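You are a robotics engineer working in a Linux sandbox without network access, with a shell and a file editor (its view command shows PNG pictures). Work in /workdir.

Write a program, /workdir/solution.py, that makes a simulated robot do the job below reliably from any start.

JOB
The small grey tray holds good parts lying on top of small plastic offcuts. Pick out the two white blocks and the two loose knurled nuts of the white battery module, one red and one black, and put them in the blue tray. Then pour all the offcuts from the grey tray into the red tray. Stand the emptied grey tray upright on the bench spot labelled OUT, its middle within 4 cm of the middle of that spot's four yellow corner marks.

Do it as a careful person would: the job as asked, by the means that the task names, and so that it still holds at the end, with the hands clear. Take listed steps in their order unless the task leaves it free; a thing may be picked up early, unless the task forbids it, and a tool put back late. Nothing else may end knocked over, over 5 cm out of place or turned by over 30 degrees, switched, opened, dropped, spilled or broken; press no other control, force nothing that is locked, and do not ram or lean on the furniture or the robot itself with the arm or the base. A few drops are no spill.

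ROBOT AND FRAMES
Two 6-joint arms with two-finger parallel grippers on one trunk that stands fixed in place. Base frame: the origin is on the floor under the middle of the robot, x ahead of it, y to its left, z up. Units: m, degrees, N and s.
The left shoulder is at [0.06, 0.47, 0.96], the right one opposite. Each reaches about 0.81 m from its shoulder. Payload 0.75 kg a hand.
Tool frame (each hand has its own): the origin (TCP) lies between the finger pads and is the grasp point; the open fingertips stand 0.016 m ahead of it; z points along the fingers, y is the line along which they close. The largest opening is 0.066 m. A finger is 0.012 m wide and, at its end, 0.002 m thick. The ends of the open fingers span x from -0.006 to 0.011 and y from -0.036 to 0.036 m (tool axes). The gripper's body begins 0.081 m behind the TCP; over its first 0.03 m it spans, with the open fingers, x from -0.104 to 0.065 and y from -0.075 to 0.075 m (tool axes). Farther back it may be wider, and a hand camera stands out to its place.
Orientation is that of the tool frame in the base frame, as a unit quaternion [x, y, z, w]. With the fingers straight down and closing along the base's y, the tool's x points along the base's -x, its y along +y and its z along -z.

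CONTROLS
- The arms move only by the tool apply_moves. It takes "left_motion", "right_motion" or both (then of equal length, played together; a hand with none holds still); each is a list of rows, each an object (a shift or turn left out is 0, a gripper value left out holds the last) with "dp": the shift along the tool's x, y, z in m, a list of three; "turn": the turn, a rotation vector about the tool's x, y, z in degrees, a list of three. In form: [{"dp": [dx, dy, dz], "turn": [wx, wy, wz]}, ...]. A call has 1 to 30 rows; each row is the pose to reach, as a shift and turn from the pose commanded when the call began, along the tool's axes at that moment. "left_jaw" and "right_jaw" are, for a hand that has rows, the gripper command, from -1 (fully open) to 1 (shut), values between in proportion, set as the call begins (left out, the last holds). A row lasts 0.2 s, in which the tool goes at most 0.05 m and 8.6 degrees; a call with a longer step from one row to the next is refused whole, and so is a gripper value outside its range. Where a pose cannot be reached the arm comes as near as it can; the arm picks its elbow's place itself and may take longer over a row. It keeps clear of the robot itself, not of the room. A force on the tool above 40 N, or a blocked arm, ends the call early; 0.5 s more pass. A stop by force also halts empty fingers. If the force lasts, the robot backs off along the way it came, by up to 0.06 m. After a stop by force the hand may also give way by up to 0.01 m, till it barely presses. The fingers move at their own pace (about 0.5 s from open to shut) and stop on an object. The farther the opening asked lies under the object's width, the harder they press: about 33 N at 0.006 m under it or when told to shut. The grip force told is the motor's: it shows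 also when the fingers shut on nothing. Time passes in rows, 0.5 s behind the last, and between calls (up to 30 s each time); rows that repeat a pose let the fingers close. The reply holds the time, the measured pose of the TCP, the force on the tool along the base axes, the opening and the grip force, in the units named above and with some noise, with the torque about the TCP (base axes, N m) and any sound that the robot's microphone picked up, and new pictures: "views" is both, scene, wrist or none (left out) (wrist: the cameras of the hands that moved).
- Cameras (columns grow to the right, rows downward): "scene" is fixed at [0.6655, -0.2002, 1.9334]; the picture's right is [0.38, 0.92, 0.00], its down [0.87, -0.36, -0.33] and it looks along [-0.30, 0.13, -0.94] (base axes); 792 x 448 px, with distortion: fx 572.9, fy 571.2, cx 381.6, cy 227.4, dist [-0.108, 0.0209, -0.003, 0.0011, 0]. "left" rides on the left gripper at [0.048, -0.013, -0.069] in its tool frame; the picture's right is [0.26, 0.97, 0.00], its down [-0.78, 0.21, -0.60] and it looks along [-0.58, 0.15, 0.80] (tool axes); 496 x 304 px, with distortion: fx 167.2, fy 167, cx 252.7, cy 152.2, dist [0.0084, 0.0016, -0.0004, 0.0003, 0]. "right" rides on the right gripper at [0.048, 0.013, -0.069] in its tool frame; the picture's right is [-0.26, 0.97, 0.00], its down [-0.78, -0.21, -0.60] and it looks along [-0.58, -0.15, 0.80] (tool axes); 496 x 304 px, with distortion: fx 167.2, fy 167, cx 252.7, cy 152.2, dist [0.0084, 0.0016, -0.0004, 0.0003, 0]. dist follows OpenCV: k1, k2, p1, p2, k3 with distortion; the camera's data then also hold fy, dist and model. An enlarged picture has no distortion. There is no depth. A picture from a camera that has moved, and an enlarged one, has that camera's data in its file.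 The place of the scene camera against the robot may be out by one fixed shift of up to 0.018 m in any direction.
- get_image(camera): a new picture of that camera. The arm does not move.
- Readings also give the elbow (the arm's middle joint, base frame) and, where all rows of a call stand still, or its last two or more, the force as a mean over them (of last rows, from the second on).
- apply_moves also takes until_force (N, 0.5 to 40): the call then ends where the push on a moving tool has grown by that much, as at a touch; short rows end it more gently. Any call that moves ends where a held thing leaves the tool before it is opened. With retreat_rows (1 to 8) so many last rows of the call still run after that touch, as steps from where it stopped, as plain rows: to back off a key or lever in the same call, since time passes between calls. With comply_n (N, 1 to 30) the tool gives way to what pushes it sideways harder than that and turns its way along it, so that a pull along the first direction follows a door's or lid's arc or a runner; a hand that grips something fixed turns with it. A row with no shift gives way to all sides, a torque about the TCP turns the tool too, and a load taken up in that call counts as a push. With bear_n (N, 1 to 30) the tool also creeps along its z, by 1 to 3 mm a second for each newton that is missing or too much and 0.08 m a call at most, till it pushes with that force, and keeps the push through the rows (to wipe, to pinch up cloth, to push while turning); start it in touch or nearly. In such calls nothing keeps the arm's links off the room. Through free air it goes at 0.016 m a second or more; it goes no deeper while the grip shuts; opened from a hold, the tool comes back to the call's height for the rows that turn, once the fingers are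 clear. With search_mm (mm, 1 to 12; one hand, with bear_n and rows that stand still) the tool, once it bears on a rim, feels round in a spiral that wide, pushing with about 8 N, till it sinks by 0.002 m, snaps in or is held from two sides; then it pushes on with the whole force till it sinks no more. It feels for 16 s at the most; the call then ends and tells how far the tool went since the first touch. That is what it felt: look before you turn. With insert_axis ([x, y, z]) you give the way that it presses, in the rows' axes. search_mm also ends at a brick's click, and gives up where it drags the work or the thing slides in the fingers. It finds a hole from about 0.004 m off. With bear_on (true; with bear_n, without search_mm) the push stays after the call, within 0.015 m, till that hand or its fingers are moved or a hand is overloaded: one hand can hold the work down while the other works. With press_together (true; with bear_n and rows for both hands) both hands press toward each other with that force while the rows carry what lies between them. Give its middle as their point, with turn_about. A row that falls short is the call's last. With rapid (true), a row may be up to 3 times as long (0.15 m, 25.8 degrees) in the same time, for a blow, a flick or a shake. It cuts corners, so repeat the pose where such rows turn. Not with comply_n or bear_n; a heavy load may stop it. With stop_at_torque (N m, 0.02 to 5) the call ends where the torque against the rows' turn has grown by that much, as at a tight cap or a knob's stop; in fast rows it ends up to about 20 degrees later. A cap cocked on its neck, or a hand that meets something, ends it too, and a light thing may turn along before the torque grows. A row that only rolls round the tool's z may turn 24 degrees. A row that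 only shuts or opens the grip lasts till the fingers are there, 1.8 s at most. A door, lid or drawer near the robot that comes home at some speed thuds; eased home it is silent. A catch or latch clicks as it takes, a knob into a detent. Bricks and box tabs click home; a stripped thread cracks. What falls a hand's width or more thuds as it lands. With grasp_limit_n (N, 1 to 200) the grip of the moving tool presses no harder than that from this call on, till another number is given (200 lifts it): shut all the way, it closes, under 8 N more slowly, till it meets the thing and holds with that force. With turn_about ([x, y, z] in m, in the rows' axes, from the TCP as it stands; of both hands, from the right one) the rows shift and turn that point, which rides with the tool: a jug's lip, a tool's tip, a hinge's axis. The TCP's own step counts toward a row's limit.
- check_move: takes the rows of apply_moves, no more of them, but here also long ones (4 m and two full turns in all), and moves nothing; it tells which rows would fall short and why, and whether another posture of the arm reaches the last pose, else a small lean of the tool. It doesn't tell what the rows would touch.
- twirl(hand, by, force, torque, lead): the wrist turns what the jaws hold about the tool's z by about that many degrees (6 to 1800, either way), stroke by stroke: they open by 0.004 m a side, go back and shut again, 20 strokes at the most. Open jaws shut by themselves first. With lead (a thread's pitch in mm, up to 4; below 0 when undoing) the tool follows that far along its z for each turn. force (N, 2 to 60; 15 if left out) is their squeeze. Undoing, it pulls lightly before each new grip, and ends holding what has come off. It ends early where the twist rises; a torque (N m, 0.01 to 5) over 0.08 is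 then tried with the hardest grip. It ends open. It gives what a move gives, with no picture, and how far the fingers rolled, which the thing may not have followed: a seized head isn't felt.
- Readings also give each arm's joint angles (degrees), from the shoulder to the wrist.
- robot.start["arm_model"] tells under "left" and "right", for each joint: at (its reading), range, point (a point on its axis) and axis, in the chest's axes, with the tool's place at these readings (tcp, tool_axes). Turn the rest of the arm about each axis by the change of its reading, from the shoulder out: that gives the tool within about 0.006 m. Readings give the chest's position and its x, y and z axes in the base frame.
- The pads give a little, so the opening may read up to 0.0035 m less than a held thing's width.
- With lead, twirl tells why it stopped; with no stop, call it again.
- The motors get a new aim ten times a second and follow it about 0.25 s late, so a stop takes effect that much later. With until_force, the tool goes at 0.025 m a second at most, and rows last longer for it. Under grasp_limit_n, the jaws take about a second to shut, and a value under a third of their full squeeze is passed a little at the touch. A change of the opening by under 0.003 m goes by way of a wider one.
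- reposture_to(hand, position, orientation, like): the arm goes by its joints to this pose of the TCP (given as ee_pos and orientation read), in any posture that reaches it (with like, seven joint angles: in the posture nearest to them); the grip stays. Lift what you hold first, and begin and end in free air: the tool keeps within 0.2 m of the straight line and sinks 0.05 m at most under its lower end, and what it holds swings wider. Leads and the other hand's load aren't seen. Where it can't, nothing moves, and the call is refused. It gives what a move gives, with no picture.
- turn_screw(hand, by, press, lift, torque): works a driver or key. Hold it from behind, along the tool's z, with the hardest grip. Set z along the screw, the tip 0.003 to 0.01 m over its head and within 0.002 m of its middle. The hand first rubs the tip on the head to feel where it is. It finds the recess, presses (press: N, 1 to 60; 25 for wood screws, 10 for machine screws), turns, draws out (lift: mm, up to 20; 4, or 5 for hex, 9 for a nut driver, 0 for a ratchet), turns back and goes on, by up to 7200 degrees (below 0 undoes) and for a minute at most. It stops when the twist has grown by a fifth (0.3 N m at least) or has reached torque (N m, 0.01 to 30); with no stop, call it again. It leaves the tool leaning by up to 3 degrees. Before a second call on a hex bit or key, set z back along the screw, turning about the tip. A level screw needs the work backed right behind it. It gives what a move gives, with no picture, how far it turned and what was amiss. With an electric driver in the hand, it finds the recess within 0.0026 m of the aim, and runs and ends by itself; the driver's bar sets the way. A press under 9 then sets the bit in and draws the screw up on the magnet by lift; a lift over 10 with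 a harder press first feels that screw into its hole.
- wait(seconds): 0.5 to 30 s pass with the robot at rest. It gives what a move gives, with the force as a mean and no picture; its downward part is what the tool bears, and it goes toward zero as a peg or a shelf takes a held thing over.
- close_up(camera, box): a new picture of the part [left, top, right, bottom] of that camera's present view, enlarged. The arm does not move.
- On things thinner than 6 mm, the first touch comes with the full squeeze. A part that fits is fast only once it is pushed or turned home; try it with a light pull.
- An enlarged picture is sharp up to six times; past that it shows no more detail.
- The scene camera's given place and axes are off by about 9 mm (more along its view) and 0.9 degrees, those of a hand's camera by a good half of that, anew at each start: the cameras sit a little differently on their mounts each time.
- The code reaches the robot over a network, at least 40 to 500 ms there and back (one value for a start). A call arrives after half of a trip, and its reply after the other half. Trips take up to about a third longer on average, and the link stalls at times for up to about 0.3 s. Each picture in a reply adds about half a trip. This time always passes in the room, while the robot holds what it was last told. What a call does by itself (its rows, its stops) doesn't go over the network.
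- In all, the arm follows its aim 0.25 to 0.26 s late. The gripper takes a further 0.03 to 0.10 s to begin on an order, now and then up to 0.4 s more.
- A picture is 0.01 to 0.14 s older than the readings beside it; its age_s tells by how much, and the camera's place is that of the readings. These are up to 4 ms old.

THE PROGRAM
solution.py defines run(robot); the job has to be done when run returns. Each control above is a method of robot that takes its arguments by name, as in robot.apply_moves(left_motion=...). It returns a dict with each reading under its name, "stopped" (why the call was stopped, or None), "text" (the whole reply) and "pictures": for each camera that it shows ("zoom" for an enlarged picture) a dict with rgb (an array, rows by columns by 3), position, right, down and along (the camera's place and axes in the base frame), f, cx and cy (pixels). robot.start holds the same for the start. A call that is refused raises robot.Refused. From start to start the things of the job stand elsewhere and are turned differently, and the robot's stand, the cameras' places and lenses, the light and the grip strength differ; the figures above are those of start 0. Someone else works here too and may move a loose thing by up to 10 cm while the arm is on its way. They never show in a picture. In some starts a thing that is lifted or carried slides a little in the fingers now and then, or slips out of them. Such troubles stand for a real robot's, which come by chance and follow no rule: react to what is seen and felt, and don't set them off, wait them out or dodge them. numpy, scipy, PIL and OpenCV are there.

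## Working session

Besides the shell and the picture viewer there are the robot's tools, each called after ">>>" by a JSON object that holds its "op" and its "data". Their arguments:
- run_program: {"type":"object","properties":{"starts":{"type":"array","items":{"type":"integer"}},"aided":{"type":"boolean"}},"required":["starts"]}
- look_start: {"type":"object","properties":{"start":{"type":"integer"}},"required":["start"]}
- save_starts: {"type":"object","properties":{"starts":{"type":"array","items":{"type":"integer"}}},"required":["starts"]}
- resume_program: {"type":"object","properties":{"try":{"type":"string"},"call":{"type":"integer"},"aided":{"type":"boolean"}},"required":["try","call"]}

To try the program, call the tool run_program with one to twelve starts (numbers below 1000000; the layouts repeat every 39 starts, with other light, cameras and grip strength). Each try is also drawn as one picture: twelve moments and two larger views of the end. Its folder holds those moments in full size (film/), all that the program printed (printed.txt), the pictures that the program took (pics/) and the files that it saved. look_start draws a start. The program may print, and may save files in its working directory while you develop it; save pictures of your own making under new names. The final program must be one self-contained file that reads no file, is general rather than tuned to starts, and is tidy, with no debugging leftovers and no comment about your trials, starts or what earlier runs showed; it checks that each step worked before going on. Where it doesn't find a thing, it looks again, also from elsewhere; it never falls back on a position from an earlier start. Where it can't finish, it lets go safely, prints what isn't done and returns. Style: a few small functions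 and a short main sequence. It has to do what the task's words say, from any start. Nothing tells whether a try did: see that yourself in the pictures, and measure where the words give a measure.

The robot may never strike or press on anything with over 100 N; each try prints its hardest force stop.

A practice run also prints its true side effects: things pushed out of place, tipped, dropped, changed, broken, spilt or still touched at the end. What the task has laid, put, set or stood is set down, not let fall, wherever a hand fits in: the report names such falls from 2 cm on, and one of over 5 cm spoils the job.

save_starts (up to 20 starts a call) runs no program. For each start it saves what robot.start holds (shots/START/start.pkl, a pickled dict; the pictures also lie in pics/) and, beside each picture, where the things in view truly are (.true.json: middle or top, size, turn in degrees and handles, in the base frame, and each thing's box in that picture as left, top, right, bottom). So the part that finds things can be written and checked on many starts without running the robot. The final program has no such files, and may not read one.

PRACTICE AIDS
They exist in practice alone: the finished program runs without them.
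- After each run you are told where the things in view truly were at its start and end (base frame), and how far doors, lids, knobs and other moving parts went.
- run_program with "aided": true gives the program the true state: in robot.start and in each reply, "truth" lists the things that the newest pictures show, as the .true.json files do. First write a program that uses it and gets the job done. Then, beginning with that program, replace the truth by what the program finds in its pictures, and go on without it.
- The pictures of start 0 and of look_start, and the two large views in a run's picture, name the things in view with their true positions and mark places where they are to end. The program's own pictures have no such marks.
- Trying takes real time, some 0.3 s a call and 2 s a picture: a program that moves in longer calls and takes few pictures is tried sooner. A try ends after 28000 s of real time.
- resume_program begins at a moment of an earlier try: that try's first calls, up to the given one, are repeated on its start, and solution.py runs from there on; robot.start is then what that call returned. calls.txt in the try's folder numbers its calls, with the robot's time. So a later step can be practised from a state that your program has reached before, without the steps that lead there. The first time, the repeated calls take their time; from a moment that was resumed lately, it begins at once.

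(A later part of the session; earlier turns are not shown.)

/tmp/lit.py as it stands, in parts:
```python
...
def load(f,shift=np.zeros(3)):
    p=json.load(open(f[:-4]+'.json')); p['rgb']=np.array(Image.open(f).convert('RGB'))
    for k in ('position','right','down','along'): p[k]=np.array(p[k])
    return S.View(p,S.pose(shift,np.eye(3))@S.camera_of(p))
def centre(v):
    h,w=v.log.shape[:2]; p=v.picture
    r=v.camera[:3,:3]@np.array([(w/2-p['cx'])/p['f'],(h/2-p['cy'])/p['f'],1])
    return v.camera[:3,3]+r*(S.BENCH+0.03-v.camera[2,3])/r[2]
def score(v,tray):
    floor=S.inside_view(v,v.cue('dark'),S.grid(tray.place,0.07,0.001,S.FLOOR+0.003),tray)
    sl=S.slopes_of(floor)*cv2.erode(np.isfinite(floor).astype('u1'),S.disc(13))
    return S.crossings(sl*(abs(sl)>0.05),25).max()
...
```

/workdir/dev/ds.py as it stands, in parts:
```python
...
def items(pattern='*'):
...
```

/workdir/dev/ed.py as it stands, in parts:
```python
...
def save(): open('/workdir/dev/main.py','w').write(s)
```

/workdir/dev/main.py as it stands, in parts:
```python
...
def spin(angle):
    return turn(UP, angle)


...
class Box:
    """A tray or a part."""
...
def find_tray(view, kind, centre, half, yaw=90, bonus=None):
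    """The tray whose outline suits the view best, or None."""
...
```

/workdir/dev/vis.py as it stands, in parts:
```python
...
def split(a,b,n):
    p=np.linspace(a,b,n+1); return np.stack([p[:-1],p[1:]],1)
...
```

```bash
cd /workdir && grep -l "crossings\|offcuts_left\|litter" dev/*.py | grep -v "main\|kin\|final"; python3 - <<'E'
import glob,json,collections
c=collections.Counter(); per=collections.defaultdict(list)
for f in sorted(glob.glob('/workdir/runs/*/pics/*_zoom.json')):
    p=json.load(open(f))
    if p['position'][2]>1.6:
        r=f.split('/')[3]; c[r[:3]]+=1; per[r].append(f.split('/')[-1][:3])
print(sorted(c.items()))
for r,v in per.items():
    if r[:3]>='042' and len(v)!=1: print(r,v)
E
```

```text
dev/t52.py
dev/u13.py
dev/u2.py
dev/u3.py
dev/u4.py
[('003', 3), ('005', 4), ('015', 32), ('016', 6), ('018', 3), ('019', 4), ('022', 3), ('023', 12), ('024', 12), ('025', 3), ('026', 8), ('027', 7), ('028', 2), ('029', 3), ('030', 4), ('031', 12), ('032', 1), ('033', 1), ('034', 1), ('035', 1), ('036', 1), ('037', 1), ('038', 8), ('039', 6), ('042', 13), ('043', 12), ('051', 6), ('052', 3), ('053', 3), ('054', 12), ('055', 2), ('056', 5), ('057', 13)]
042_start155 ['145', '172']
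057_start198 ['140', '168']
```

```bash
cd /workdir && cat dev/u2.py | head -70; echo ------; cat dev/u4.py | head -70; echo -----; cat dev/u13.py | head -60
```

```text
import json,sys
from PIL import Image
exec(open('main.py').read())
def load(p):
    d=json.load(open(p+'.json')); d['rgb']=np.array(Image.open(p+'.png').convert('RGB')); return View(d,camera_of(d))
outs=[]
for n in ('145','172'):
  v=load('../runs/042_start155/pics/%s_zoom'%n)
  t0=find_tray(v,'grey',np.array([0.6,-0.01,BENCH]),0.06,81)
  print(n,t0.place,t0.yaw)
  g=np.random.default_rng(0); res=[]
  for k in range(16):
    c=t0.place+np.r_[g.uniform(-0.022,0.022,2),0]; t=find_tray(v,'grey',c,0.024,81+g.uniform(-5,5))
    floor=inside_view(v,v.cue('dark'),grid(t.place,0.07,0.001,FLOOR+0.003),t)
    s=slopes_of(floor)*cv2.erode(np.isfinite(floor).astype('u1'),disc(13))
    sc=crossings(s*(abs(s)>0.05),25).max()
    print(np.round((t.place-t0.place)*1e3,1),round(t.yaw,1),round(sc,1))
------
import json,sys,glob,pickle
from PIL import Image
exec(open('main.py').read())
def load(p):
    d=json.load(open(p+'.json')); d['rgb']=np.array(Image.open(p+'.png').convert('RGB')); return View(d,camera_of(d))
R0=pickle.load(open('u3.pkl','rb'))
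P=[p for p,r in R0 if np.max(r)>30 and not any(k in p for k in('033_','034_','036_','037_'))]+['../runs/042_start155/pics/145_zoom']
def score(v,t):
    floor=inside_view(v,v.cue('dark'),grid(t.place,0.07,0.001,FLOOR+0.003),t)
    s=slopes_of(floor)*cv2.erode(np.isfinite(floor).astype('u1'),disc(13))
    return crossings(s*(abs(s)>0.05),25).max()
def refit(view,tray):
    hull=tray.hull(); camera=lambda x: np.linalg.inv(pose((*x[:2],BENCH),spin(x[2])))@view.camera
    def model(near):
        segments=silhouette(hull,camera(near)[:3,3]); return lambda x: view.pixels(segments,camera(x))
    x,_,m,seen=fit_edges(view.cue('olive'),model,np.r_[tray.place[:2],tray.yaw],np.diag([0.005**-2]*2+[5**-2]),(10,6,4,4),0.008)
    return Box('grey',x[:2],x[2])
g=np.random.default_rng(0); R=[]
for p in P:
    v=load(p); d=v.picture; h,w=d['rgb'].shape[:2]
    ray=v.camera[:3,:3]@np.array([(w/2-d['cx'])/d['f'],(h/2-d['cy'])/d['f'],1]); c=v.camera[:3,3]+ray*(0.9-v.camera[2,3])/ray[2]
    t0=find_tray(v,'grey',c,0.04,90); r=[]
    for k in range(6):
        t=find_tray(v,'grey',t0.place+np.r_[g.uniform(-0.018,0.018,2),0],0.024,t0.yaw+g.uniform(-5,5))
        r.append((score(v,t),min(score(v,Box('grey',t.place,t.yaw+a)) for a in(-4,0,4)),score(v,refit(v,t))))
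    r=np.array(r); R.append(r); print(p[8:],r.min(0).round(),r.max(0).round())
-----
import sys,pickle,glob,re,warnings; sys.path.insert(0,'/workdir/dev'); warnings.simplefilter('ignore')
from main import *
from multiprocessing import Pool
def one(d):
    try:
        txt=open(d+'/log.txt').read()
        st,L=pickle.load(open(d+'/log.pkl','rb'))
        S=[c[2]['pictures']['scene'] for c in L if c[0]=='get_image' and isinstance(c[2],dict) and 'scene' in c[2].get('pictures',{})]
        if len(S)<3 or L[-2][0]!='get_image' or 'scene' not in L[-2][2]['pictures']: return None
        b=Bench(None); first=View(S[0],camera_of(S[0])); b.discover(first); b.map_clutter(first)
        view=View(S[-1],camera_of(S[-1]))
        b.trays['grey']=Box('grey',b.spot,90)
        for t in [find_tray(view,k,o.place,0.12,o.yaw) or o for k,o in b.trays.items()]: view.hide(moved(t.frame,t.corners()),9)
        places=grid((0.5,0),(0.28,0.62),0.002,BENCH)
        images=[sample(np.exp(o.log.mean(2)),view.pixels(places)) for o in (view,first)]
        now,then=[slopes_of(i/np.nanmedian(i)) for i in images]
        new=abs(now)>0.02+2*cv2.dilate(abs(then),disc(3))
        _,labels,stats,_=cv2.connectedComponentsWithStats(cv2.dilate(new.astype('u1'),disc(3)))
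        m=now*new*(stats[labels,2:4].max(-1)<50)
        sc=crossings(m,15); cnt=cv2.boxFilter((m!=0).astype('f4'),-1,(15,15),normalize=False)
        return d.split('/')[-1],float(sc.max()),places[peak_of(sc)][:2].round(3).tolist(),float(cnt.max()),places[peak_of(cnt)][:2].round(3).tolist()
    except Exception as e: return d.split('/')[-1],repr(e)
if __name__=='__main__':
    with Pool(2) as p:
        for r in p.imap(one,sorted(glob.glob('/workdir/runs/0[345]*_start*'))):
            if r and len(r)>2: print(*r)
```

```bash
cd /workdir && cat > /tmp/lit2.py <<'E'
import sys,warnings,pickle; sys.path.insert(0,'/tmp'); warnings.simplefilter('ignore')
from lit import *
from multiprocessing import Pool
def one(f):
    v=load(f); c=centre(v); g=np.random.default_rng(0)
    t0=S.find_tray(v,'grey',c,0.04,90)
    if t0 is None: return f,None
    r=[]
    for k in range(5):
        t=S.find_tray(v,'grey',t0.place+np.r_[g.uniform(-.012,.012,2),0],0.024,t0.yaw+g.uniform(-5,5))
        if t is None: continue
        a=[score(v,S.Box('grey',t.place,t.yaw+a)) for a in (-4,0,4)]
        sh=[score(v,S.Box('grey',t.place+S.spin(t.yaw+90*k)[:,0]*d,t.yaw)) for d in (0.003,) for k in range(4)]
        r.append((min(a),min(a+sh)))
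    return f,np.array(r)
if __name__=='__main__':
    F=[f[:-5]+'.png' for f in sorted(glob.glob('/workdir/runs/*/pics/*_zoom.json')) if json.load(open(f))['position'][2]>1.6]
    with Pool(2) as p: R=p.map(one,F)
    pickle.dump(R,open('/tmp/lit2.pkl','wb'))
    n=0
    for f,r in R:
        if r is None: print(f[14:],None); continue
        n+=1
        if r[:,0].max()>35: print(f[14:],r.min(0).round(),r.max(0).round())
    print(n)
E
time python3 /tmp/lit2.py
```

```text
003_start0/pics/001_zoom.png [429. 415.] [444. 437.]
003_start0/pics/025_zoom.png [247. 238.] [287. 274.]
003_start0/pics/029_zoom.png [481. 480.] [493. 487.]
005_start1/pics/001_zoom.png [466. 466.] [472. 467.]
005_start15/pics/001_zoom.png [435. 433.] [442. 441.]
005_start18/pics/001_zoom.png [317. 308.] [325. 317.]
005_start3/pics/001_zoom.png [420. 419.] [431. 426.]
015_start40/pics/117_zoom.png [268. 259.] [272. 267.]
015_start40/pics/141_zoom.png [263. 256.] [267. 263.]
015_start40/pics/163_zoom.png [262. 253.] [268. 264.]
015_start40/pics/185_zoom.png [263. 256.] [270. 264.]
015_start40/pics/206_zoom.png [260. 257.] [266. 262.]
015_start40/pics/227_zoom.png [260. 255.] [263. 262.]
015_start44/pics/116_zoom.png [243. 240.] [249. 246.]
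015_start44/pics/145_zoom.png [4. 2.] [46. 21.]
015_start47/pics/113_zoom.png [271. 270.] [275. 275.]
015_start47/pics/127_zoom.png [268. 267.] [272. 272.]
015_start49/pics/156_zoom.png [272. 269.] [290. 274.]
015_start50/pics/139_zoom.png [194. 191.] [229. 215.]
015_start68/pics/113_zoom.png [216. 216.] [222. 220.]
018_start58/pics/229_zoom.png [3. 2.] [42.  4.]
022_start60/pics/219_zoom.png [3. 2.] [39.  4.]
025_start42/pics/135_zoom.png [11.  8.] [70. 38.]
028_start136/pics/144_zoom.png [5. 3.] [42. 42.]
031_start147/pics/143_zoom.png [6. 4.] [64. 26.]
032_start141/pics/127_zoom.png None
033_start141/pics/128_zoom.png [347. 304.] [414. 409.]
034_start141/pics/123_zoom.png None
036_start141/pics/125_zoom.png None
037_start141/pics/125_zoom.png [318. 307.] [330. 330.]
038_start44/pics/140_zoom.png [3. 2.] [48. 25.]
039_start60/pics/155_zoom.png [3. 2.] [46.  5.]
042_start159/pics/138_zoom.png [15. 10.] [37. 19.]
043_start173/pics/142_zoom.png [5. 5.] [58. 37.]
052_start25/pics/149_zoom.png [14. 11.] [36. 23.]
057_start198/pics/140_zoom.png [21. 10.] [68. 40.]
204
real	5m12.304s
user	9m47.251s
sys	0m22.359s
```

```bash
cd /workdir && cmp solution.py runs/057_start198/solution.py && echo same; python3 - <<'E'
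from PIL import Image, ImageDraw
import pickle, numpy as np
fs=['015_start40/pics/117','015_start44/pics/116','015_start47/pics/113','015_start49/pics/156','015_start50/pics/139','015_start68/pics/113','033_start141/pics/128','037_start141/pics/125','025_start42/pics/135']
W=Image.new('RGB',(1500,870))
for i,f in enumerate(fs):
    im=Image.open('runs/%s_zoom.png'%f).convert('RGB'); im.thumbnail((500,290)); ImageDraw.Draw(im).text((4,4),f,fill=(255,255,0)); W.paste(im,((i%3)*500,(i//3)*290))
W.save('/tmp/pos.png')
R=pickle.load(open('/tmp/lit2.pkl','rb'))
E=np.vstack([r for f,r in R if r is not None and r[:,0].max()<150])
print(len(E),'fits on low-scoring pictures; over 50:',(E>50).sum(0))
E
```

```text
same
915 fits on low-scoring pictures; over 50: [5 0]
```

View /tmp/pos.png

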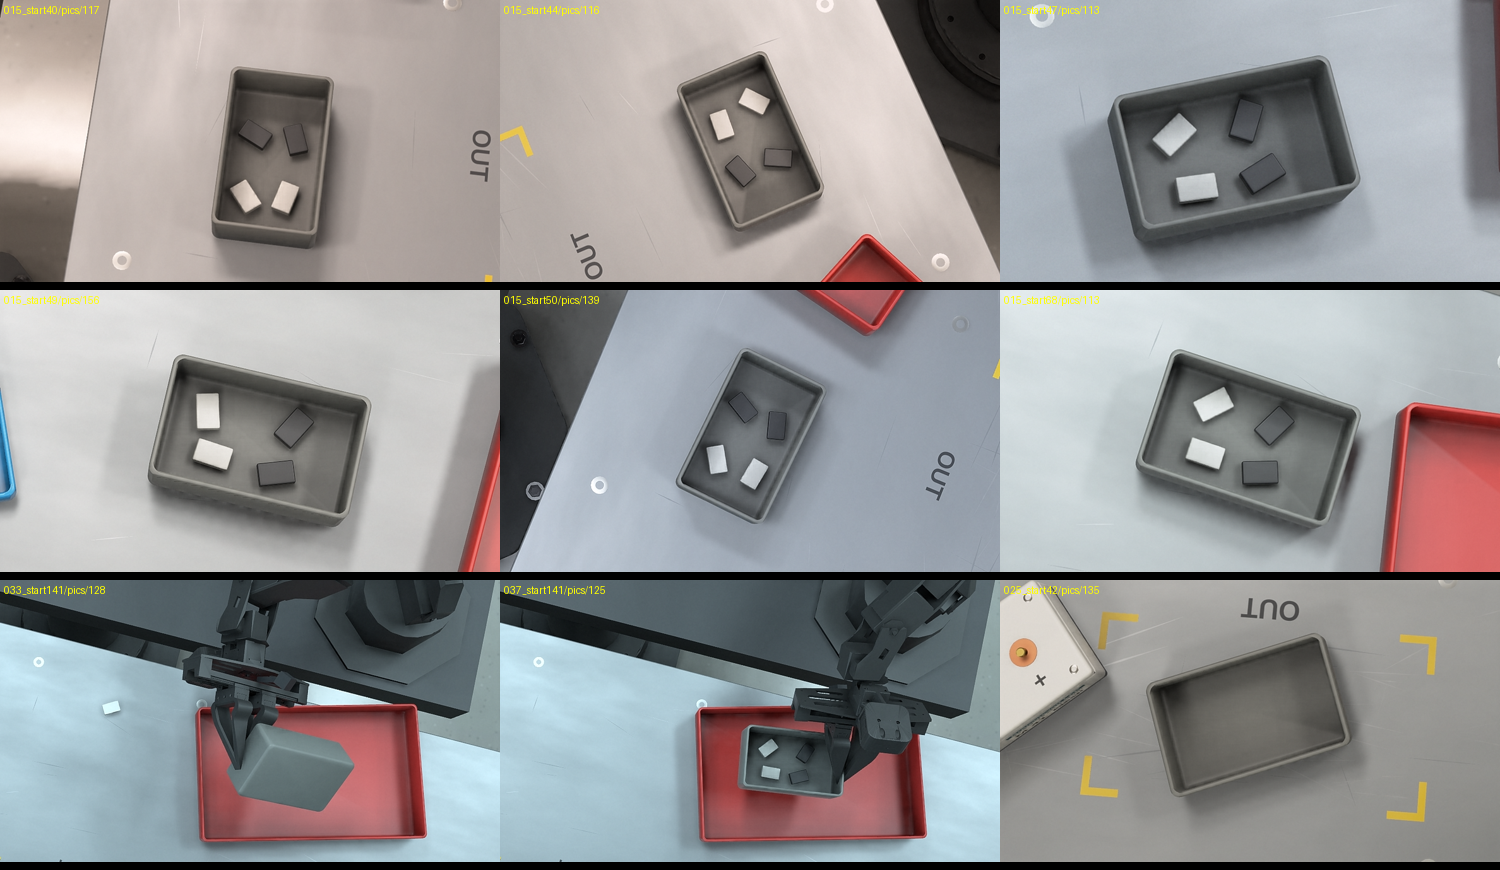

